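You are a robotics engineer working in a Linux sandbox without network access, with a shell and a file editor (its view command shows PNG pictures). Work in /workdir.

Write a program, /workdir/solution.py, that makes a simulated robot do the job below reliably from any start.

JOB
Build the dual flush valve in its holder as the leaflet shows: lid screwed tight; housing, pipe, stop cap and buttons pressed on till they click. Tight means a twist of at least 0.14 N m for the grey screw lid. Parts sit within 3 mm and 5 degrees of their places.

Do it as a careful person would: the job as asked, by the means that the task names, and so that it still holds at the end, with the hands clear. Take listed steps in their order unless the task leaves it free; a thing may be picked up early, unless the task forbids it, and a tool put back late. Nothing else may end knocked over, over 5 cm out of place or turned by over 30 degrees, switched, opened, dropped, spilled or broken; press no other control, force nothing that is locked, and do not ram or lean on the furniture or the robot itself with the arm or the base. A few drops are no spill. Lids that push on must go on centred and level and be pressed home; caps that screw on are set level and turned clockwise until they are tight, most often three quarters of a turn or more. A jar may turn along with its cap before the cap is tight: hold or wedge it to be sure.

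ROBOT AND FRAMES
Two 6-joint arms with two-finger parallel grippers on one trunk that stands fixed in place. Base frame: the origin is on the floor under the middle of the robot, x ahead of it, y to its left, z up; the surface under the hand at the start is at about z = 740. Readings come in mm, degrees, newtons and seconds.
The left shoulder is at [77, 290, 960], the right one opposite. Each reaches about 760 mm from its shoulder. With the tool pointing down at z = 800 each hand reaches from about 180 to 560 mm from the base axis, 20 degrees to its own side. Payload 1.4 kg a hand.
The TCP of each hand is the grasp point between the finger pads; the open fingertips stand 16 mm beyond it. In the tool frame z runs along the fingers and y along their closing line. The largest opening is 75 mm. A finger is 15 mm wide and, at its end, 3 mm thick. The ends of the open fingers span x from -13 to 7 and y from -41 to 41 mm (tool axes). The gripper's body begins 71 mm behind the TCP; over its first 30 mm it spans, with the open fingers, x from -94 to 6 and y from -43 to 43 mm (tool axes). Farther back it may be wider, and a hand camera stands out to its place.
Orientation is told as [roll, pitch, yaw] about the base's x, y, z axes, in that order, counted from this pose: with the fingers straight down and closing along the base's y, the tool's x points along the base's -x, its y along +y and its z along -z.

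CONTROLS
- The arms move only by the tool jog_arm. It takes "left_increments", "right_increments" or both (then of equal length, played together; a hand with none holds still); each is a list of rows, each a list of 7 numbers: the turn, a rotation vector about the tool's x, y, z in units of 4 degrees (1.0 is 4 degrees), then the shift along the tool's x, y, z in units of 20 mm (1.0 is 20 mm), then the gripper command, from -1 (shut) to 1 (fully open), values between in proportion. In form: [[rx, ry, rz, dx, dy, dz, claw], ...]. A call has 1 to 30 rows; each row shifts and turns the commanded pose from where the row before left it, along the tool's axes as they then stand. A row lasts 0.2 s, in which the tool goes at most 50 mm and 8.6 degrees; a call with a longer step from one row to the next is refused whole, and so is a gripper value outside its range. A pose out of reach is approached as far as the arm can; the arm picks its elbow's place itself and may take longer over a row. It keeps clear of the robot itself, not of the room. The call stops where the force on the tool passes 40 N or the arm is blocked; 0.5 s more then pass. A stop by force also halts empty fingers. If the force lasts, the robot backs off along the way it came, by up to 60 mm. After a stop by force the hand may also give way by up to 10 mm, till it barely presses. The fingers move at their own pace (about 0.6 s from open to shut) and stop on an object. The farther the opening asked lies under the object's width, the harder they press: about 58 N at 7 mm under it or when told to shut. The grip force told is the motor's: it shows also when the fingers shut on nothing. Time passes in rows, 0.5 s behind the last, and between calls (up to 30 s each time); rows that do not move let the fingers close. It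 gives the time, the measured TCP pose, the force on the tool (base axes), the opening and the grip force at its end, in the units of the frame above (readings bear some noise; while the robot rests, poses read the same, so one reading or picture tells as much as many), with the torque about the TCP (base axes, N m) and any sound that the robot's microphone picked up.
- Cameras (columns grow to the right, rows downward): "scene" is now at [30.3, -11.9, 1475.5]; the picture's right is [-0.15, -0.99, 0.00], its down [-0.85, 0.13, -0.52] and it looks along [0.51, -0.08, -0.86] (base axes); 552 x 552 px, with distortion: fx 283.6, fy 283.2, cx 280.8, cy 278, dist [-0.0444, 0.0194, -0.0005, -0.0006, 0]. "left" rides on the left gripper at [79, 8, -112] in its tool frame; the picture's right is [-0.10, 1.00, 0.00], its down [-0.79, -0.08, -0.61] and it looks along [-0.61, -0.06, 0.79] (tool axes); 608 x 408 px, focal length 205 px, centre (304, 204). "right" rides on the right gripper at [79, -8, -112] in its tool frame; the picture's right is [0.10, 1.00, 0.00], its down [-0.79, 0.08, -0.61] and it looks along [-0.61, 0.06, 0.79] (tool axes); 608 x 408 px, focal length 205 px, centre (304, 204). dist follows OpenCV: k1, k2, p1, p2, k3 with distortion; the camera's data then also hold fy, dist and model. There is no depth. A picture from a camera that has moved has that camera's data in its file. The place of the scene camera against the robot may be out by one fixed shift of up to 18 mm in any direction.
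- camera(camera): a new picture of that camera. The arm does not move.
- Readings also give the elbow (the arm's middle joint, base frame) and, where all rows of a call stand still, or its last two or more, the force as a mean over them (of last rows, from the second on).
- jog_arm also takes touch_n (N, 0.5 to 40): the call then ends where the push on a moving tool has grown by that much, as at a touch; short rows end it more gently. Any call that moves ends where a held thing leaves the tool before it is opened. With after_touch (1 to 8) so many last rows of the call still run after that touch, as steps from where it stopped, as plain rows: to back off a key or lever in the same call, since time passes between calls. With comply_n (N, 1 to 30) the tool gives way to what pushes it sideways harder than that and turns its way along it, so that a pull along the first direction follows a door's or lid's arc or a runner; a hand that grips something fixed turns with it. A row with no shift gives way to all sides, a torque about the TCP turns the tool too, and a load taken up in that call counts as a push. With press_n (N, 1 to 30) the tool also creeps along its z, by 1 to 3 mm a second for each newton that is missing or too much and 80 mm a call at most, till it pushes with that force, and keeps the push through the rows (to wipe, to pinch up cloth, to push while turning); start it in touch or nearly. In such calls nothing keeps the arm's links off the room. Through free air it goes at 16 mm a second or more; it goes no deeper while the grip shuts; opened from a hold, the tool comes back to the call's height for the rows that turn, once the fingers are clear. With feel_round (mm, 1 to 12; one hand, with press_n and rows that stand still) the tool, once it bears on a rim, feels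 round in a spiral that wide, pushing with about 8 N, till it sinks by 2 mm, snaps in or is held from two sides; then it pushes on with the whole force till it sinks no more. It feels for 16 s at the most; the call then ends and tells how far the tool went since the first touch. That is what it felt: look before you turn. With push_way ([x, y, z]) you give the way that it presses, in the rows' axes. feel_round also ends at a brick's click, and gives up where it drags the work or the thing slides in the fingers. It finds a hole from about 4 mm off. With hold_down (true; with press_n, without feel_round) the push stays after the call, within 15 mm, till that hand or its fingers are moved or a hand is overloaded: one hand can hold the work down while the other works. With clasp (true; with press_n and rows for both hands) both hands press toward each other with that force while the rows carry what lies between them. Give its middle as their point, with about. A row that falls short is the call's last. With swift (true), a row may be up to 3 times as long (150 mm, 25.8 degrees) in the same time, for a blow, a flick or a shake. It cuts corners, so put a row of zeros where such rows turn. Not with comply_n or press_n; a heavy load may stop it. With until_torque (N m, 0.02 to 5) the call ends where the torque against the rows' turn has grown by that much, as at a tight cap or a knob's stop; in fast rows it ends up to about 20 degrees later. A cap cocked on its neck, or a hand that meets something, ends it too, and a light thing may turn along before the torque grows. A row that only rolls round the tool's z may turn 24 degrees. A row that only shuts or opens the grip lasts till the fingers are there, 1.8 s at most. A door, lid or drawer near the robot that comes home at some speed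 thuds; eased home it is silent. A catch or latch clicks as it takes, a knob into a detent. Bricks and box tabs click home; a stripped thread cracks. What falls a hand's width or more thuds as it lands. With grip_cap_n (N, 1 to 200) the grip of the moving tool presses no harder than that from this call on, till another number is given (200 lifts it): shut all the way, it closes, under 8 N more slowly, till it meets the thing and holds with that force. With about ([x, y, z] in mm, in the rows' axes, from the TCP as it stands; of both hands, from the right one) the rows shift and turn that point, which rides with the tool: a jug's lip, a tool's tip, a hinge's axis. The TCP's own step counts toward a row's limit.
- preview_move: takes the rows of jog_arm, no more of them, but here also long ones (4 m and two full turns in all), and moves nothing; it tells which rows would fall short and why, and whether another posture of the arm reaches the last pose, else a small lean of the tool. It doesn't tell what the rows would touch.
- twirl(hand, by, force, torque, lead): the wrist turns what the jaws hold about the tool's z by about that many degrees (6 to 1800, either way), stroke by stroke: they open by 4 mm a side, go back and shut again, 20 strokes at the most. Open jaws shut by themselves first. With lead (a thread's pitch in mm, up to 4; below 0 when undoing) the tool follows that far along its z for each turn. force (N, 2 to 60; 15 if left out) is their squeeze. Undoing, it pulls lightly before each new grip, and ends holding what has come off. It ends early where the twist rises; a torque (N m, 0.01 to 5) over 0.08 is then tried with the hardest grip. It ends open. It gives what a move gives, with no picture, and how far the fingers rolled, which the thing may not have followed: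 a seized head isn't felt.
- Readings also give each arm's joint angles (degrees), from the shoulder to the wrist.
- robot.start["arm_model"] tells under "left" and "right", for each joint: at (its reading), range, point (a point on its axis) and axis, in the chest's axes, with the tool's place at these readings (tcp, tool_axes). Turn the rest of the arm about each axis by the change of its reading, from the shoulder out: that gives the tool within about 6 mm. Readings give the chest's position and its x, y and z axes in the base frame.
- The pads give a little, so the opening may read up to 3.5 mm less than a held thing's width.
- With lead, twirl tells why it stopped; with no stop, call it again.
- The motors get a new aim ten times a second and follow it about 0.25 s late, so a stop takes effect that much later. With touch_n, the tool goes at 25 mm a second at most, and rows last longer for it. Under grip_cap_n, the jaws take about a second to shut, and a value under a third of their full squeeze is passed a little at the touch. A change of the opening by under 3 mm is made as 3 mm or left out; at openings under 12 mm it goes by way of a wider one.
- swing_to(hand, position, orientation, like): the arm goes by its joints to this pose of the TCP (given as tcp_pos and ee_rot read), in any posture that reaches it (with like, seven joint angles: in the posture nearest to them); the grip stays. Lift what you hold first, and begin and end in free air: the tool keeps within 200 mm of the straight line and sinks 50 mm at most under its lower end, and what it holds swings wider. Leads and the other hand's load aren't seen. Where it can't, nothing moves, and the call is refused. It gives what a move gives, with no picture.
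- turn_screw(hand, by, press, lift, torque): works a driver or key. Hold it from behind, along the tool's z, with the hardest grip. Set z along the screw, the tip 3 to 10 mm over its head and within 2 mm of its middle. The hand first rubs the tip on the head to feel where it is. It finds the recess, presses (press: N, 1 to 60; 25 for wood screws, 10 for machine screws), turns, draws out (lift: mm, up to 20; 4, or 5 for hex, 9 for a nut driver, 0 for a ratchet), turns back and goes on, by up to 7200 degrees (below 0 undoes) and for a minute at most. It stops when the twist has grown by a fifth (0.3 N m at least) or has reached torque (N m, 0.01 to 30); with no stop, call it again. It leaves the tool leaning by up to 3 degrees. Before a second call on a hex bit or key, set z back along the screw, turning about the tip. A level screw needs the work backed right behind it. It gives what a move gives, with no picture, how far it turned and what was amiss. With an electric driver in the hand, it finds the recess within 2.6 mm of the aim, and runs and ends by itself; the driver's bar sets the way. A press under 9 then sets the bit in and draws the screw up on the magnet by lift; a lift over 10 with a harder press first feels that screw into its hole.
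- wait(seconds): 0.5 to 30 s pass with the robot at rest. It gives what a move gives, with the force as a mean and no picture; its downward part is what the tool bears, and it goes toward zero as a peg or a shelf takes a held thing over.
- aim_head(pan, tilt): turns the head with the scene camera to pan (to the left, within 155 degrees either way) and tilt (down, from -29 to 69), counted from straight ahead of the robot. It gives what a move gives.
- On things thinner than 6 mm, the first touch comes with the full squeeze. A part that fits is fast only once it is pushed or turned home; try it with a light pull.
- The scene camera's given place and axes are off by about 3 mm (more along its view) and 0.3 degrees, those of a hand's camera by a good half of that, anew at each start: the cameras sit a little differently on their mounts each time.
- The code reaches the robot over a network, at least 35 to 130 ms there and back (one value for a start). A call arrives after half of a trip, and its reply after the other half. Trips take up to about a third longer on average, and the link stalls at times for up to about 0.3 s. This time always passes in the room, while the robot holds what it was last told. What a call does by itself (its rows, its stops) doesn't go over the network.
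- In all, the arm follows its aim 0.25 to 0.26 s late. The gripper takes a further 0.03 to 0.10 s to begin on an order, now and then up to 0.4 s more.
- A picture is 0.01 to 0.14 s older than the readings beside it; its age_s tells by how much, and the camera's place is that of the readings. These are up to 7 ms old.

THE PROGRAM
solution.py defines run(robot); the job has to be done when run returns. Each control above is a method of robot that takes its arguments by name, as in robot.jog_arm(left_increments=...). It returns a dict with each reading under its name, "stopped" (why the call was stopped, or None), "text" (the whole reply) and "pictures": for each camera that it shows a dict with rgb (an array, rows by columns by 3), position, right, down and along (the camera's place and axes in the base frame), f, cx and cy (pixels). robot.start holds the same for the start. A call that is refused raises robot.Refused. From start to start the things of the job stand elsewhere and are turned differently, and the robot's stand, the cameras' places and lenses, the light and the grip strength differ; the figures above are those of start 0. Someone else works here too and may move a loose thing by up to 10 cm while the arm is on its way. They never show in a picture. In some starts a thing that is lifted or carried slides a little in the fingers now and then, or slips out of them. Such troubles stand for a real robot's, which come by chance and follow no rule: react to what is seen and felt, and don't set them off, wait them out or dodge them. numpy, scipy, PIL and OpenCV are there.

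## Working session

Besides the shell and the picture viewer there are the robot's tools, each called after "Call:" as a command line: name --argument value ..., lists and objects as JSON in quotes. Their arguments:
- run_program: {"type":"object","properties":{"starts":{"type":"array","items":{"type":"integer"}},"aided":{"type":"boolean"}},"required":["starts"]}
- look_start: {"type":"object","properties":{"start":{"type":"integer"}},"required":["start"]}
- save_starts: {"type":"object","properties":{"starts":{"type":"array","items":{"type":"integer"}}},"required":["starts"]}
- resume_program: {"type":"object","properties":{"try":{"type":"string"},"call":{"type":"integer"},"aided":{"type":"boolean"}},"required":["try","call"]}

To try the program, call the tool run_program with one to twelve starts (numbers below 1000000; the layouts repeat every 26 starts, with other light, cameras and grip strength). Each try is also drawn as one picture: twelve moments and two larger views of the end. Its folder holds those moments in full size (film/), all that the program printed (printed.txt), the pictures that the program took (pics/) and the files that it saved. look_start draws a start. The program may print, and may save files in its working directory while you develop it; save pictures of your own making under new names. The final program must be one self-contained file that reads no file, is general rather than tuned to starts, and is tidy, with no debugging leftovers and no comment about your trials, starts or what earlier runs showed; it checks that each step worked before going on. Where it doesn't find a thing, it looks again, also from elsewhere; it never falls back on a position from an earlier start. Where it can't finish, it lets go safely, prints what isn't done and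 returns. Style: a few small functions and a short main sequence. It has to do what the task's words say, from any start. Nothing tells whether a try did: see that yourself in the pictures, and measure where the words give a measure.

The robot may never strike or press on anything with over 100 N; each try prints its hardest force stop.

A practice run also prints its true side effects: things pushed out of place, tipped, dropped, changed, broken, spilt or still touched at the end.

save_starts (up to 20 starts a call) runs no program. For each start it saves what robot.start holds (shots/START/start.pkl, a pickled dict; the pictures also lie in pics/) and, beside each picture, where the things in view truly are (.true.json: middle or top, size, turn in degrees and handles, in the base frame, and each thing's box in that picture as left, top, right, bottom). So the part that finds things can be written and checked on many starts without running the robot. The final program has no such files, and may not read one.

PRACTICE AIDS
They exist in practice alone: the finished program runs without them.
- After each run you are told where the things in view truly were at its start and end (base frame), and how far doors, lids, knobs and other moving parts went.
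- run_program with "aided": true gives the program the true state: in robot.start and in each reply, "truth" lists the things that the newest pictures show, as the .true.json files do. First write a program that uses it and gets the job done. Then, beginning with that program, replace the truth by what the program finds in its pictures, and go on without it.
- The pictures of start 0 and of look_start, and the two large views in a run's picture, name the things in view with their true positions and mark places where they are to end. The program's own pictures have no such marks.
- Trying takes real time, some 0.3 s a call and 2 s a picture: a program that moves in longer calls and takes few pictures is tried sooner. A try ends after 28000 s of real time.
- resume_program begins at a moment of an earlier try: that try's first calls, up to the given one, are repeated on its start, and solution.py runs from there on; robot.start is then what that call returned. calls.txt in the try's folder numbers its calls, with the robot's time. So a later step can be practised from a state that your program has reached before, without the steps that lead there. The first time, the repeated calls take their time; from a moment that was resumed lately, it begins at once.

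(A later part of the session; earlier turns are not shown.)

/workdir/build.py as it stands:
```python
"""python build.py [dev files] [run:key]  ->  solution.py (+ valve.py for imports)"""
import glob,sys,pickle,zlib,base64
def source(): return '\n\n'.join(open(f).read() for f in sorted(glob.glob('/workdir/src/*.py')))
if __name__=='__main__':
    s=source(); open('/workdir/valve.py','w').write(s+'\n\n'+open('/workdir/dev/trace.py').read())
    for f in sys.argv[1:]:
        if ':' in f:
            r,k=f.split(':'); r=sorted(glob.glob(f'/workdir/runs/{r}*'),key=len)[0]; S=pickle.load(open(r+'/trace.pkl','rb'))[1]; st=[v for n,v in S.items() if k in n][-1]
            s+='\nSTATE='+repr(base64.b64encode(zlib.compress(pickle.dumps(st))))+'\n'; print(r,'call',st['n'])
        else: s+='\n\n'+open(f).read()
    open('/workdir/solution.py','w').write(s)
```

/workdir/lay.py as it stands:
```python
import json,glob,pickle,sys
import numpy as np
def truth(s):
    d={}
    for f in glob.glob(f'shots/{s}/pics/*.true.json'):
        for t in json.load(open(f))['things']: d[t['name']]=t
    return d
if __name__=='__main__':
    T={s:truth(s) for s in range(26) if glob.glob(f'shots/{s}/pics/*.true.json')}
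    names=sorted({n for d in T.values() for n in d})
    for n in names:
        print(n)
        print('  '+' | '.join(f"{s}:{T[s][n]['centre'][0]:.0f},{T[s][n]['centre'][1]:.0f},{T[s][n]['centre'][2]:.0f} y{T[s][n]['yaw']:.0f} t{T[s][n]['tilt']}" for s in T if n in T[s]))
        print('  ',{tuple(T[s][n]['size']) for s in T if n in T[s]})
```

```bash
cd /workdir && cat src/j_handling.py src/k_job.py
```

```text
# ---------------------------------------------------------------- picking up and setting down

def glance(world, arm, body):
    """Looks at the part, allowing for how it may have moved. Returns its score."""
    if body.arm or not world.is_over_home(body, body.T):
        doubt = SLID if body.arm else PUSHED
    else:
        doubt = None if body.clicked or body.part.colour == 'chrome' else STUCK  # chrome's edges don't tell its height
    return world.look(arm, doubts={body: doubt})[body]


def watch(world, arm, body):
    """Looks, and makes sure that the part is about where it is believed to be."""
    if body.arm and abs(arm.gap - arm.load_gap) > 4:
        raise Trouble(f'the {body.part.name} has slipped from the fingers')
    score = glance(world, arm, body)
    if score is not None and score < (0.3 if body.arm else SEEN):
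        if not body.arm:
            body.forget()
        raise Trouble(f'the {body.part.name} is not where it was')


def offset(world, body):
    """Where the part's foot is from its place."""
    return body.T[:3, 3] - world.home(body.part)[:3, 3]


def is_in(world, body):
    """Whether the part has entered its last tight fit."""
    part = body.part
    deep = offset(world, body)[2] < max(part.snug - 3.3, part.release[0] + 1.9) and tilt_of(body.T) < 12
    return body.clicked or deep and world.is_over_home(body, body.T, 4.5 if part.base is LID else 9)


def headroom(world, body):
    """How far the part has to be lifted to come free."""
    return max(36, body.part.entry + 16 - offset(world, body)[2]) if world.is_over_home(body, body.T) else 36


def reach_for(world, body, grasp):
    """Comes down on the part from above, correcting the aim by the hand's camera."""
    arm = grasp.arm

    def aim():
        before = body.T
        watch(world, arm, body)
        moved = twist(inv(before @ grasp.T) @ body.T @ grasp.T)
        if length(moved[:3]) > 15 or length(moved[3:]) > 25:
            raise Trouble(f'the {body.part.name} lies differently')
        return body.T @ grasp.T

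    arm.opening = min(grasp.width + 16, WIDEST)
    travel(world, arm, arm.joints_for(lifted(body.T @ grasp.T, grasp.rise)))
    body.loosen([0.1, 0.1, 2, 1.5, 1.5, 0.1])
    T = aim()
    arm.follow(arm.joints_for(lifted(T, np.linspace(grasp.rise, 34, int(grasp.rise / 12)))), rest=0)
    arm.settle(lifted(T, 18), PAD, (2.5, 3))
    arm.settle(aim(), PAD, (1.5, 1))
    T = aim()
    if not arm.is_at(T, PAD, (3, 2)):
        arm.settle(T, PAD, (1.5, 1))


def grip(world, body, grasp):
    arm = grasp.arm
    reach_for(world, body, grasp)
    if sits(world, body):
        raise Trouble(f'the {body.part.name} has settled by itself')
    arm.fingers(0, body.part.squeeze)
    if not (-12 if body.part is WASHER else -5) < arm.gap - grasp.width < 2.5:
        arm.fingers(grasp.width + 16)
        arm.resume()
        body.forget()
        raise Trouble(f'the fingers missed the {body.part.name}')
    body.last_rest = body.T
    body.hand_to(arm)
    arm.load, arm.load_gap, arm.heard = body, arm.gap, ''
    body.loosen([2, 1, 3, 0.25, 3, 0.25])
    pads = at(*apply(grasp.T, PAD), heading(grasp.T[:3, 1]) - 90)
    world.kalman.expect(body.own() @ Frame(pads, 0), inv(grasp.T) @ pads, [0.6, 99, 99, 99, 0.4, 99])


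def lift(world, body):
    body.arm.slide(at(z=headroom(world, body)) @ body.arm.tool, rest=2)
    body.loosen([0.7, 1, 0.7, 0.1, 0.1, 0.7])
    watch(world, body.arm, body)


def carry(world, body, T):
    travel(world, body.arm, body.arm.joints_for(T @ inv(body.local)))
    body.loosen([0.5, 1, 0.5, 0.1, 0.1, 1.2])


def let_go(arm, opening):
    """Opens the fingers. The robot may change the commanded pose as they open, so it is set anew."""
    arm.load.hand_to(None)
    arm.load = None
    arm.fingers(opening)
    arm.resume()


def set_down(world, body, rest):
    arm, held = body.arm, body.local
    carry(world, body, at(z=36) @ rest)
    glance(world, arm, body)
    if length(twist(inv(held) @ body.local)[:2]) > 12:
        raise Trouble(f'the {body.part.name} has turned in the fingers')
    tip = apply(body.local, body.shape.middle)
    arm.settle(at(z=6) @ rest @ inv(body.local), tip, (3, 2))
    arm.land(at(z=-2.5) @ rest @ inv(body.local), tip)
    let_go(arm, arm.gap + 14)
    body.put(at(*(body.centre - apply(rest, body.shape.middle))[:2]) @ rest, [0.3, 0.3, 3, 2, 2, 0.4])
    arm.slide(lifted(arm.tool, 36), rest=2)


def fetch(world, body):
    """Picks the part up, setting it down and taking it anew until it is held in a way that can bring it home."""
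    for _ in range(5):
        grasp, rest = plan(world, body)
        grip(world, body, grasp)
        if is_in(world, body):
            return
        lift(world, body)
        if rest is None:
            return
        set_down(world, body, rest)
    raise Trouble(f'the {body.part.name} could not be turned the right way')


def put_aside(world, body):
    """Sets a held part down on the table, upright or else as it lay."""
    arm, ways = body.arm, [resting(body.part, 0)] + ([body.last_rest] if tilt_of(body.last_rest) > 75 else [])
    rests = np.vstack([free_rests(world, body, T) for T in ways])
    costs = strain(arm, at(z=2) @ rests @ inv(body.local), arm.gap + 14, 36, Room(world)) + tilt_of(rests) / 30
    if np.isinf(costs.min(initial=np.inf)):
        raise Trouble(f'there is no room to set the {body.part.name} down')
    set_down(world, body, rests[costs.argmin()])


def back_off(world):
    """Lifts the hands clear of the work and sets down what they still hold. A part that is in its fit stays there."""
    for arm in world.arms:
        body = arm.load
        arm.fingers(*((0, body.part.squeeze) if body else (max(arm.opening, arm.gap + 10),)))
        lost = body and abs(arm.gap - arm.load_gap) > 4
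        if lost or body and is_in(world, body):
            let_go(arm, arm.load_gap + 10)
        if lost:
            body.forget()
        if arm.tool[2, 3] < TABLE + 200:
            arm.slide(at(z=headroom(world, body)) @ arm.tool if arm.load else lifted(arm.tool, 36), rest=2)
        if arm.load:
            put_aside(world, body)


# ---------------------------------------------------------------- fitting a part

HOVER = 2.5  # mm over the fit at which the aim is checked
SEARCH = [(0, 0), (0, 0), (0.8, 0), (-0.8, 0), (0, 0.7), (0, -0.7), (1.6, 0), (-1.6, 0)]  # aims across the fingers


def press(arm, T, tip, force):
    """Pushes straight down at T, with the force rising and falling again."""
    q, push = arm.joints_for(T), arm.thrust(-force * UP, tip)
    rising = np.r_[np.linspace(0, 1, int(force / 2.5) + 2), 1, 1][:, None]
    falling = np.linspace(0.7, 0, len(rising) // 3 + 1)[:, None]
    arm.follow([q] * len(rising), push=rising * push)
    arm.send(q + arm.sag + falling * (arm.aim - q - arm.sag), rest=1)


def wiggle(arm, T, tip, force, sway):
    """Pushes down at T while pushing sideways, round and round, and twisting to and fro."""
    count = np.arange(26)
    swell = np.interp(count, [0, 18, 23, 25], [0.2, 1, 1, 0])
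    forces = stack(sway * swell * np.cos(count), sway * swell * np.sin(count), -force * np.minimum(count / 3, 1))
    path = turned(T, 3 * swell * np.sin(0.7 * count), apply(T, tip))
    arm.follow(arm.joints_for(path), push=arm.thrust(forces, tip))


def nearest_yaw(world, body):
    """Of the ways in which the part may be turned at its place, the nearest to how it is turned now."""
    yaws = home_yaws(body.part)
    return yaws[np.argmax((world.home(body.part) @ at(yaw=yaws))[:, :3, 0] @ body.T[:3, 0])]


def sits(world, body):
    """Whether the part has clicked, or is seen at its place: the lid on its thread, the washer flat on its boss."""
    part, (x, y, z) = body.part, offset(world, body)
    if part.clicks or not is_in(world, body):
        return body.clicked
    if part is WASHER:
        return z + 22 * RAD * tilt_of(inv(world.home(part)) @ body.T) < 2
    return np.hypot(x, y) < 3 and z < 2.7 + part.release[0]


class Fitting:
    """Brings a held part to its place, turned in the way that suits the arm best."""

    def __init__(self, world, body):
        self.world, self.body, self.part, self.arm = world, body, body.part, body.arm
        self.choose(np.array([nearest_yaw(world, body)]) if is_in(world, body) else home_yaws(self.part))

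    def choose(self, yaws):
        tools = self.world.home(self.part) @ at(yaw=yaws) @ inv(self.body.local)
        costs, heights = mounting(self.world, self.arm, self.part, tools, self.arm.gap)
        if np.isinf(costs.min()):
            raise Trouble(f'the {self.part.name} is badly held')
        self.yaw, self.release = yaws[costs.argmin()], heights[costs.argmin()]

    def place(self, z):
        return at(z=z) @ self.world.home(self.part) @ at(yaw=self.yaw)

    def over(self, z, aside=np.zeros(3)):
        """The tool's pose with the part this high over its place, and the part's foot in the tool's frame."""
        return at(*aside) @ self.place(z) @ inv(self.body.local), self.body.local[:3, 3]

    def watch(self):
        held = self.body.local
        watch(self.world, self.arm, self.body)
        if length(twist(inv(held) @ self.body.local)[:2]) > 6:
            self.choose(np.array([self.yaw]))

    def approach(self):
        """Carries the part to just over its last tight fit."""
        part, arm = self.part, self.arm
        carry(self.world, self.body, self.place(part.entry + 22))
        if part is not SEAT:
            self.world.bodies[part.base].loosen([0.3, 0.3, 3 if part.base is LID else 0.7, 0.2, 0.2, 0.1])
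        self.watch()
        if part.entry > part.snug:
            arm.settle(*self.over(part.entry + 6), (2, 3))
            self.watch()
            arm.slide(self.over(part.snug + 16)[0], 5)
        arm.settle(*self.over(part.snug + 7), (2, 2))
        self.watch()

    def hover(self, aside):
        """Comes to rest just over the fit, at a spot from which the shoulder alone lowers the part into it."""
        way = self.arm.rates(self.body.local[:3, 3])[:, 1]
        way = way / way[2]
        for slack in (0.4, 0.5, 0.6):
            self.arm.settle(*self.over(self.part.snug, aside + HOVER * way), (0.3, 1.2), way)
            self.watch()
            if self.arm.is_at(*self.over(self.part.snug, aside + HOVER * way), (slack, 2), way):
                break

    def has_entered(self):
        """A part that seems to have stopped well over the rim rests on it, and is farther from the camera."""
        world, body = self.world, self.body
        glance(world, self.arm, body)
        high, sight = offset(world, body)[2] - self.part.snug, unit(body.centre - self.arm.camera().T[:3, 3])
        if 2 < high < 7 and sight[2] < -0.5 and not body.clicked:
            body.move(at(*sight * (high - 0.5) / -sight[2]) @ body.T, [0, 0, 0, 0.3, 0, 0.3])
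        return is_in(world, body)

    def enter(self):
        """Aims by the camera and lowers the part into its fit; where it catches, tries spots round about."""
        arm, snug = self.arm, self.part.snug
        for attempt, (x, y) in enumerate(SEARCH):
            self.hover(arm.pads[:3, :2] @ (x, y))
            arm.dip(self.body.local[:3, 3], offset(self.world, self.body)[2] - snug + 6.5)
            arm.slide(self.over(snug - 9)[0], 3)
            if self.has_entered():
                return
            if attempt % 2:
                wiggle(arm, *self.over(snug - 3), 2, 1.5)
                if self.has_entered():
                    return
        raise Trouble(f'the {self.part.name} does not go on')

    def drive(self):
        """Slides the part on as far as the fingers can go with it, presses it home and lets go."""
        arm, z = self.arm, self.release
        arm.slide(self.over(z - 1)[0], 4)
        if offset(self.world, self.body)[2] > z + (4 if self.part.clicks else 2.5):
            wiggle(arm, *self.over(z), 3, 2)
        if self.part.clicks:
            for force in (26, 32, 36):
                if not self.body.clicked:
                    press(arm, *self.over(0), force)
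        elif z == self.part.release[0]:
            press(arm, *self.over(z), 5)
        let_go(arm, arm.gap + 10)

    def leave(self):
        """Backs off, and looks at the part from near and from farther away."""
        world, body, arm = self.world, self.body, self.arm
        body.put(self.place(self.release * (self.part is LID)), [2.5, 2.5, 2, 0.7, 0.7, 2])
        near = glance(world, arm, body)
        arm.slide(at(z=self.part.entry + 22 - self.release) @ arm.tool, rest=2)
        scores = [score for score in (near, glance(world, arm, body)) if score is not None]
        if not body.clicked and ('thud' in arm.heard or max(scores, default=1) < SEEN):
            body.forget()
            raise Trouble(f'the {self.part.name} is not seen at its place')


class WasherFitting(Fitting):
    """The washer is not round in the grip. Laid off centre on its boss it tips, and then a finger pushes it on."""

    def enter(self):
        """Its hole is wide of the post."""

    def drive(self):
        """Fingers that stop wide of the washer have met the seat under it, and go again a little higher."""
        arm, across = self.arm, self.arm.pads[:3, 1]
        arm.settle(*self.over(self.release, 3 * across), (0.7, 0.8))
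        T, tip = self.over(0, -1.5 * across)
        T = at(z=self.place(0)[2, 3] - apply(T, FINGERTIP)[:, 2].min()) @ T
        let_go(arm, 62)
        for height in (1.9, 3.1, 4.3):
            arm.settle(at(z=height) @ T, tip, (0.7, 0.5))
            arm.fingers(43, 2)
            pushed = arm.gap < 46
            arm.fingers(60)
            arm.resume()
            if pushed:
                break
# ---------------------------------------------------------------- the lid

TIGHT = 0.17   # N m beyond what the arm's own friction reads
THREAD = 720   # degrees that the lid takes to run down
STROKE_GAP = 70


def plan_stroke(world, body):
    """The arm, its pose on the lid at which a long clockwise stroke begins, and the stroke's angle."""
    poses, costs = grasps(LID)
    room = Room(world, body)
    costs = np.array([strain(arm, world.home(LID) @ poses[0], STROKE_GAP, 36, room) for arm in world.arms]) + costs
    worst = np.maximum.accumulate([np.roll(costs, count, axis=1) for count in range(8)])
    total = worst[1:] + (20 / np.arange(1, 8)).reshape(-1, 1, 1, 1)
    if np.isinf(total.min()):
        raise Trouble('no arm can turn the lid')
    count, arm, yaw, tilt = np.unravel_index(total.argmin(), total.shape)
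    return world.arms[arm], poses[0, yaw, tilt], 15 * (count + 1)


def turn(arm, path, limit, push=0):
    """Goes along the path, 15 degrees at a time, until the twist passes the limit. Returns the twists read."""
    twists = []
    for piece in np.reshape(path[1:], (-1, 2, 6)):
        arm.follow(piece, push=push)
        twists.append(arm.torque)
        if arm.torque > limit:
            break
    return twists


def stroke(arm, path, limit, squeeze):
    """Grips the lid, turns it, lets go and comes back. Returns the twists read."""
    arm.fingers(0, squeeze)
    if abs(arm.gap - LID.grips[0].width) > 3:
        raise Trouble('the fingers missed the lid')
    twists = turn(arm, path, limit, arm.thrust(-2 * UP, PAD))
    arm.fingers(STROKE_GAP)
    arm.resume()
    arm.follow(path[2 * len(twists) - 1::-1])
    return twists


def tighten(world, body):
    """Screws the lid on until it resists three times running. The grip is light: the pads slide, no thread strips."""
    arm, grasp, sweep = plan_stroke(world, body)
    arm.opening = STROKE_GAP
    travel(world, arm, arm.joints_for(at(z=36) @ world.home(LID) @ grasp))
    world.look(arm, doubts={body: SCREWED})
    start = world.home(LID) @ grasp
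    arm.settle(start, PAD)
    path = arm.joints_for(turned(start, np.arange(0, -sweep - 1, -7.5), world.home(LID)[:3, 3]))
    limit, twists = np.median(turn(arm, path, np.inf)) + TIGHT, []
    arm.follow(path[-2::-1])
    while np.count_nonzero(np.greater(twists[-3:], limit)) < 3:
        if 15 * len(twists) > 1.5 * THREAD:
            raise Trouble('the lid does not get tight')
        twists += stroke(arm, path, limit, 16 + max(0, 15 * len(twists) - THREAD - 45) / 15)
    arm.slide(at(z=36) @ arm.tool, rest=2)
    body.put(world.home(LID), [0.5, 0.5, 4, 0.5, 0.5, 2])
    world.look(arm, doubts={body: SCREWED})
    if length(offset(world, body)) > 2.7:
        raise Trouble('the lid does not sit right')


# ---------------------------------------------------------------- the job

def mount(world, body):
    part = body.part
    if not sits(world, body):
        fetch(world, body)
        fitting = (WasherFitting if part is WASHER else Fitting)(world, body)
        if not is_in(world, body):
            fitting.approach()
            fitting.enter()
        fitting.drive()
        fitting.leave()
    if not sits(world, body):
        raise Trouble(f'the {part.name} does not ' + ('click' if part.clicks else 'sit right'))
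    body.move(body.T @ at(yaw=-nearest_yaw(world, body)), np.zeros(6))
    place = at(z=part.release[0] * (part is LID)) @ part.place
    on_base = world.bodies[part.base].frame().inverse() @ body.frame()
    world.kalman.expect(on_base, place, [0.4, 0.4, 0.7, 0.4, 0.4, 0.3])
    body.mounted = True


def do_step(world, body):
    """Mounts one part, beginning anew after any trouble."""
    for attempt in range(12):
        try:
            if attempt:
                back_off(world)
            if not locate(world, body):
                break
            if not body.mounted:
                mount(world, body)
            if body.part is LID:
                tighten(world, body)
            return
        except Trouble as trouble:
            print(f'Trying again: {trouble}.')
            body.bad_views += [arm.camera().T[:3, 3] for arm in world.arms]
    raise Trouble(f'the {body.part.name} ' + ('could not be mounted' if body.known else 'was not found'))


def run(robot):
    world, to_do = World(robot), list(STEPS)
    try:
        survey(world)
        while to_do:
            do_step(world, world.bodies[to_do[0]])
            to_do.pop(0)
    except (Trouble, robot.Refused) as trouble:
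        print(f'Stopped: {trouble}.')
        with suppress(Trouble, robot.Refused):
            back_off(world)
    for arm in world.arms:
        with suppress(Trouble, robot.Refused):
            park(world, arm)
    print('Not done: ' + ', '.join(part.name for part in to_do) if to_do else 'The valve is built.')
```

```bash
cd /workdir && sed -i 's/try: g,sw=plan_stroke(w,b); txt+=f'"'"'({g.arm.name\[0\]}{angle_between(g.T\[:3,2\],-UP):.0f},{sw})'"'"'/try: a,T,sw=plan_stroke(w,b); txt+=f'"'"'({a.name[0]}{angle_between(T[:3,2],-UP):.0f},{sw})'"'"'/' dev/plans.py && grep -n plan_stroke dev/plans.py && python build.py && nproc && cat dev/trace.py dev/go.py dev/st.sh dev/tr.sh
```

```text
35:            try: a,T,sw=plan_stroke(w,b); txt+=f'({a.name[0]}{angle_between(T[:3,2],-UP):.0f},{sw})'
2
import pickle, time, base64, zlib, sys
np.set_printoptions(suppress=True,precision=1,linewidth=200)
NAMES=dict(zip(['valve seat','red seal washer','grey lift tube','blue float','steel ring weight','white valve housing','green float','yellow stop cap','black overflow pipe','grey screw lid','small flush button','large flush button'],STEPS))
PARTS=[HOLDER]+STEPS
TRACE=[]; LOOKS=[]; STATES={}; WORLD=None; TRUTH={}
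class Counted:
    def __init__(s,robot): s.r=robot; s.start=robot.start; s.Refused=robot.Refused; s.n=0; s.pics=0
    def __getattr__(s,name):
        def call(**kw):
            s.n+=1; r=getattr(s.r,name)(**kw); s.last=r
            for t in r.get('truth',[]):
                if t['name'] in NAMES: TRUTH[NAMES[t['name']]]=t
            if name!='camera' and said(r['text']) and said(r['text'])!=['taken']: note('   said',said(r['text']))
            return r
        return call
def said(text): return [l for l in text.split('\n') if l and not l.startswith(('left_','right_','chest','head','time','right joints','left joints','stops so far'))]
def note(*a): TRACE.append(f'{WORLD.robot.n if WORLD else 0} p{len(LOOKS)} '+' '.join(f'{x:.2f}' if isinstance(x,float) else str(x) for x in a))
_look=World.look
def look(w,arm,seek=(),doubts=None):
    who=sys._getframe(1); body=who.f_locals.get('body') or getattr(who.f_locals.get('self'),'body',None); before=body.T if body and body.known else None
    sc=_look(w,arm,seek,doubts); sc2={b.part:s for b,s in sc.items()}
    ok,jpg=cv2.imencode('.jpg',w.robot.last['pictures'][arm.name]['rgb'][...,::-1],[1,97,cv2.IMWRITE_JPEG_SAMPLING_FACTOR,cv2.IMWRITE_JPEG_SAMPLING_FACTOR_444])
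    shot={k:v for k,v in w.robot.last['pictures'][arm.name].items() if k!='rgb'}
    LOOKS.append(dict(jpg=jpg,shot=shot,arm=arm.name,state=state(w,False),scores={p.name:s for p,s in sc2.items()},body=body and body.part.name,truth={p.name:t for p,t in TRUTH.items()},seek=[b.part.name for b in seek]))
    if body and body.known:
        t=TRUTH.get(body.part); b=w.bodies[body.part.base] if body.part.base else body
        ends=np.array([[0,0,0],[0,0,body.shape.high[2]]]) if body.part.symmetry==0 else body.shape.cloud[:30]; jump=0 if before is None else length(apply(body.T,ends)-apply(before,ends)).max()
        note('   look',body.part.name,sc.get(body),'base',sc.get(b),'gap',round(arm.gap),*(('JUMP',jump) if jump>3 else ()),*(('off',offset(w,body)) if body.part.base and b.known and length(offset(w,body)[:2])<15 else ()),*(('err',body.centre-t['centre'],'true',t['centre'],t['tilt'],t['yaw']) if t else ()))
    return sc
World.look=look
ARM=('q','gap','aim','command','seen_at','opening','way','sag','errors')
def state(w,full=True):
    return dict(cov=w.kalman.cov.copy() if full else None,bare=w.bare.astype(np.float16) if full else None,peg=w.peg_board if full else None,n=w.robot.n,
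        arms=[({k:np.copy(getattr(a,k)) if isinstance(getattr(a,k),np.ndarray) else getattr(a,k) for k in ARM},a.foot.local,a.mount.local) for a in w.arms],
        bodies=[(b.local,b.arm and b.arm.name,b.mounted,b.score) for b in w.bodies.values()],seen=[b.lost_at for b in w.bodies.values()])
def restore(w,s):
    if s['cov'] is not None: w.kalman.cov,w.bare,w.peg_board=s['cov'].copy(),s['bare'].astype(np.float32),s['peg']
    for a,(d,f,m) in zip(w.arms,s['arms']):
        a.__dict__.update(d); a.foot.local=f; a.mount.local=m; a.load=None
    for b,(l,a,m,sc) in zip(w.bodies.values(),s['bodies']):
        b.local,b.mounted,b.score=l,m,sc; b.arm=a and w.arms[a=='right']
        if a: b.arm.load=b
    for b,x in zip(w.bodies.values(),s.get('seen',())): b.lost_at=x if x is None or np.ndim(x)==2 else at(*x)
def keep(w,key): STATES[key]=state(w); note('== state',key)
def begin(robot):
    global WORLD
    r=Counted(robot)
    if 'STATE' in globals():
        s=pickle.loads(zlib.decompress(base64.b64decode(STATE))); r.start={**robot.start,'pictures':s['shots']}
        for h in s['shots'].values(): h['rgb']=np.full((408,608,3),100,np.uint8)
        World.align_camera=lambda *a:None
        WORLD=World(r); restore(WORLD,s); r.n=s['n']
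    else: WORLD=World(r)
    return WORLD
def finish():
    shots={h:{k:v for k,v in WORLD.robot.start['pictures'][h].items() if k!='rgb'} for h in('left','right')}
    for s in STATES.values(): s['shots']=shots
    open('trace.txt','w').write('\n'.join(TRACE)+'\n'); pickle.dump((LOOKS,STATES),open('trace.pkl','wb'))
def _off(arm):
    b=arm.load
    if b and WORLD and b.known and b.part.base and WORLD.bodies[b.part.base].known:
        o=offset(WORLD,b)
        if length(o[:2])<15: return o
def traced(owner,name,fmt=None):
    f=owner[name] if isinstance(owner,dict) else getattr(owner,name,None)
    if f is None: return
    def g(*a,**k):
        inner=sys._getframe(1).f_code.co_name=='settle'; n=WORLD.robot.n if WORLD else 0
        try: r=f(*a,**k)
        except Trouble as e:
            if not getattr(e,'told',0): note('  TROUBLE in',name,e); e.told=1
            raise
        if WORLD and not inner:
            if fmt: note(name,*fmt(r,*a))
            else:
                o=_off(next(x for x in a if isinstance(x,Arm)))
                if o is not None: note(' ',name,o,*([f'x{WORLD.robot.n-n}'] if name=='settle' else [next(x for x in a if isinstance(x,Arm)).load.clicked] if name=='press' else []))
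        return r
    if isinstance(owner,dict): owner[name]=g
    else: setattr(owner,name,g)
for _n in ('land','slide','settle','dip'): traced(Arm,_n)
for _n in ('press','wiggle'): traced(globals(),_n)
traced(globals(),'stroke',lambda r,arm,path,limit,*a:(' '.join(f'{100*x:.0f}' for x in r),f'/{100*limit:.0f}',*((TRUTH[LID]['yaw'],TRUTH[LID]['centre']) if LID in TRUTH else ())))
traced(globals(),'plan_stroke',lambda r,*a:(r[0].name,r[2],angle_between(r[1][:3,2],-UP)))
traced(globals(),'plan',lambda r,w,b,*a:(b.part.name,r[0].arm.name,'tilt',round(angle_between(r[0].T[:3,2],-UP)),apply(r[0].T,PAD),r[1] is not None and r[1][:2,3]))
_fing=Arm.fingers
def _f(arm,opening,*a):
    _fing(arm,opening,*a)
    if WORLD and (opening==43 or opening==0 and sys._getframe(1).f_code.co_name=='grip'): note('  shut',opening,'->',round(arm.gap,1))
Arm.fingers=_f
_run,_World,_do,_find,_survey,_print=run,World,do_step,find_holder,survey,print
def print(*a): note('PRINT',*a); _print(WORLD.robot.n,*a)
def do_step(w,body):
    if 'STATE' in globals() and body.mounted: return
    keep(w,body.part.name); return _do(w,body)
def find_holder(w):
    if 'STATE' not in globals(): _find(w)
def survey(w,*a):
    if a or 'STATE' not in globals(): _survey(w,*a)
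    if not a: note([(b.part.name[:9],round(float(b.score),2),*([np.round(b.centre-TRUTH[b.part]['centre']).tolist()] if b.known and b.part in TRUTH else [])) for b in w.bodies.values()])
def run(robot):
    global World
    w=begin(robot); t=time.time(); World=lambda r:w
    try: _run(robot)
    finally: finish(); _print(round(time.time()-t),'s',len(LOOKS),'pics',round(time.process_time()),'cpu')
#!/bin/bash
# dev/st.sh RUN : dips and wiggles per part
for d in /workdir/runs/$1_start*; do echo -n "-- ${d##*start}:"; grep -E " (dip|wiggle|press) |== state" $d/trace.txt | sed -e 's/^[0-9]* p[0-9]* *//; s/  */ /g; s/\[ /[/; s/ \]/]/; s/== state \(valve \|seal \|lift \|stop \|overflow \|screw \)\?\([a-z]*\).*/| \2/; s/dip \[[^ ]* [^ ]* /d[/; s/wiggle \[[^ ]* [^ ]* /w[/; s/press .* True/P/; s/press .* False/p/; s/\. / /g; s/\.\]/]/; s/\[//; s/\]//' | tr '\n' ' ' | cut -c1-${2:-600}; echo; done
#!/bin/bash
# dev/tr.sh RUN from to [-a]
f=$(ls -d /workdir/runs/$1)/trace.txt
awk -v a=$2 -v b=$3 '$1>=a && $1<=b' $f | sed -e 's/   look/ L/; s/\.0\b//g; s/  */ /g; s/\[ /[/g; s/ \]/]/g; s/\. / /g; s/\.\]/]/g' | cut -c1-${4:-170}
```

```bash
cd /workdir && (seq 0 25 | timeout 560 xargs -P 4 -n 1 python dev/plans.py) 2>&1 | sort -n
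```

```text
0 seat:l15 wash:r7 tube:r15 blue:r15 weig:r7^10 hous:l45 gree:l38 cap:r15 pipe:r7 lid:r7(r7,105) smal:l30 larg:l30 70
1 seat:l15 wash:r0 tube:r0 blue:r23 weig:r15^10 hous:l38=>l45 gree:l38 cap:r15 pipe:r7 lid:l15(r7,105) smal:l38>r7 larg:l23>r7 112
2 seat:r23 wash:r7 tube:r7 blue:r0 weig:r0^10 hous:r30>r15 gree:r15 cap:r0 pipe:r7 lid:r38(r0,90) smal:r7 larg:r7 59
3 seat:l7 wash:r15 tube:r15 blue:r7 weig:r7^10 hous:l8=>l45 gree:l15 cap:l0 pipe:r15 lid:l23(l23,60) smal:l15 larg:l23 108
4 seat:l0 wash:r0 tube:r23 blue:l15 weig:r0^10 hous:l33>l15 gree:r15^20 cap:r15 pipe:r7 lid:r7(r7,90) smal:l23>r7 larg:l0>l7 77
5 seat:l42>r7 wash:r7 tube:r15 blue:r15 weig:r30^10 hous:l15=>l40/52 gree:r51 cap:r15 pipe:r15 lid:r7(r7,75) smal:r15 larg:r15 78
6 seat:l23 wash:r15 tube:l23 blue:r15 weig:r23^10 hous:l33/60 gree:r15^20 cap:r15 pipe:r15 lid:r15(r23,60) smal:r15 larg:l30>r15 61
7 seat:l0 wash:l23 tube:r23 blue:r23 weig:l7^10 hous:l40/52 gree:l38 cap:l0 pipe:r15 lid:l15(l7,90) smal:l15 larg:l7 55
8 seat:r0 wash:r15 tube:r30 blue:r30 weig:r7^10 hous:l58=>r40/52 gree:r0 cap:r23 pipe:r23 lid:l51(r7,90) smal:r7 larg:r0 79
9 seat:r15 wash:r0 tube:r15 blue:r7 weig:r7^10 hous:l45 gree:r7 cap:r7 pipe:r7 lid:r7(r7,90) smal:l7>r7 larg:l23>r0 84
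10 seat:l30 wash:r30 tube:r23 blue:r30 weig:l23^10 hous:r41/60 gree:l51 cap:l7 pipe:r38 lid:l38>l23(l54,75) smal:l30 larg:l38 51
11 seat:r30 wash:r7 tube:l42 blue:r7 weig:r38^10 hous:l23=>l45 gree:r15^20 cap:r7 pipe:r7 lid:r7(r7,105) smal:l30>r7 larg:r15>r7 108
12 seat:r7 wash:r7 tube:r38 blue:r30 weig:r0^10 hous:l30=>l40/52 gree:r7 cap:r7 pipe:r15 lid:r7(r7,90) smal:r7>r15 larg:r0 62
13 seat:l30 wash:r15 tube:r40/60 blue:r23 weig:r30^10 hous:l40/52 gree:l38 cap:r23 pipe:r15 lid:l30(l51,60) smal:l7>r23 larg: 48
14 seat:r7 wash:r7 tube:r7 blue:r15 weig:r7^10 hous:r30>r15 gree:r7 cap:r42 pipe:r15 lid:r7(r7,90) smal:r23>r7 larg:r48>r0 70
15 seat:r7 wash:r15 tube:r7 blue:r15 weig:r0^10 hous:r40/52 gree:r7 cap:r7 pipe:r7 lid:l42(r7,90) smal:r15 larg:r51>r7 66
16 seat:l38>r7 wash:r15 tube:r15 blue:r30 weig:r7^10 hous:l8=>l45 gree:r30^40 cap:r15 pipe:r15 lid:r7(r23,60) smal:r30 larg:l45>r15 84
17 seat:r7 wash:r7 tube:r17=>r36/60 blue:r15 weig:r7^10 hous:r40/52 gree:r15>r7 cap: pipe:r7 lid:l23(r15,90) smal:l23 larg:r15>r7 101
18 seat:l15 wash:r30 tube:r7 blue:r7 weig:r7^10 hous:l45 gree:r15^20 cap:r15 pipe:r23 lid:l42>r7(r7,105) smal:l38>r7 larg:r23 63
19 seat:l30 wash:r7 tube:r7 blue:r7 weig:r7^10 hous:r45 gree:r0 cap: pipe:r15 lid:r0(r0,105) smal:r7 larg:r7 44
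20 seat:l15 wash:r0 tube:r23 blue:r15 weig:r7^10 hous:l45 gree:r15^20 cap:l0 pipe:r7 lid:l30(r7,90) smal:l0>r15 larg:r15 60
21 seat:r7 wash:r38 tube:r23 blue:r0 weig:r7^10 hous:l15=>r37/52 gree:r0 cap:r7 pipe:r38 lid:r30(r7,90) smal:r0>r7 larg:l38>r0 83
22 seat:l38 wash:r7 tube:r15 blue:r30 weig:r15^10 hous:l30>r23 gree:r30^40 cap:r15 pipe:r15 lid:r15(r15,60) smal:l0>r15 larg:r30 69
23 seat:l0 wash:l15 tube:l7 blue:r38 weig:l15^10 hous:l8=>l45 gree:l38 cap:l0 pipe:r30 lid:l48(l7,75) smal:l7 larg:l48 103
24 seat:l7>r0 wash:r15 tube:r30 blue:r15 weig:r7^10 hous:l30>r23 gree:r23^40 cap:r23 pipe:r23 lid:r38(r30,45) smal:r0>r15 larg:r45>r7>r15 65
25 seat:l0 wash:r0 tube:r23 blue:r7 weig:r7^10 hous:l30>l15 gree:l38 cap:l0 pipe:r7 lid:l15(r7,90) smal:l15 larg:l7 48
```

```bash
cd /workdir && python build.py dev/trace.py dev/go.py && cp -r src /tmp/src_034
```

```text
(no output)
```

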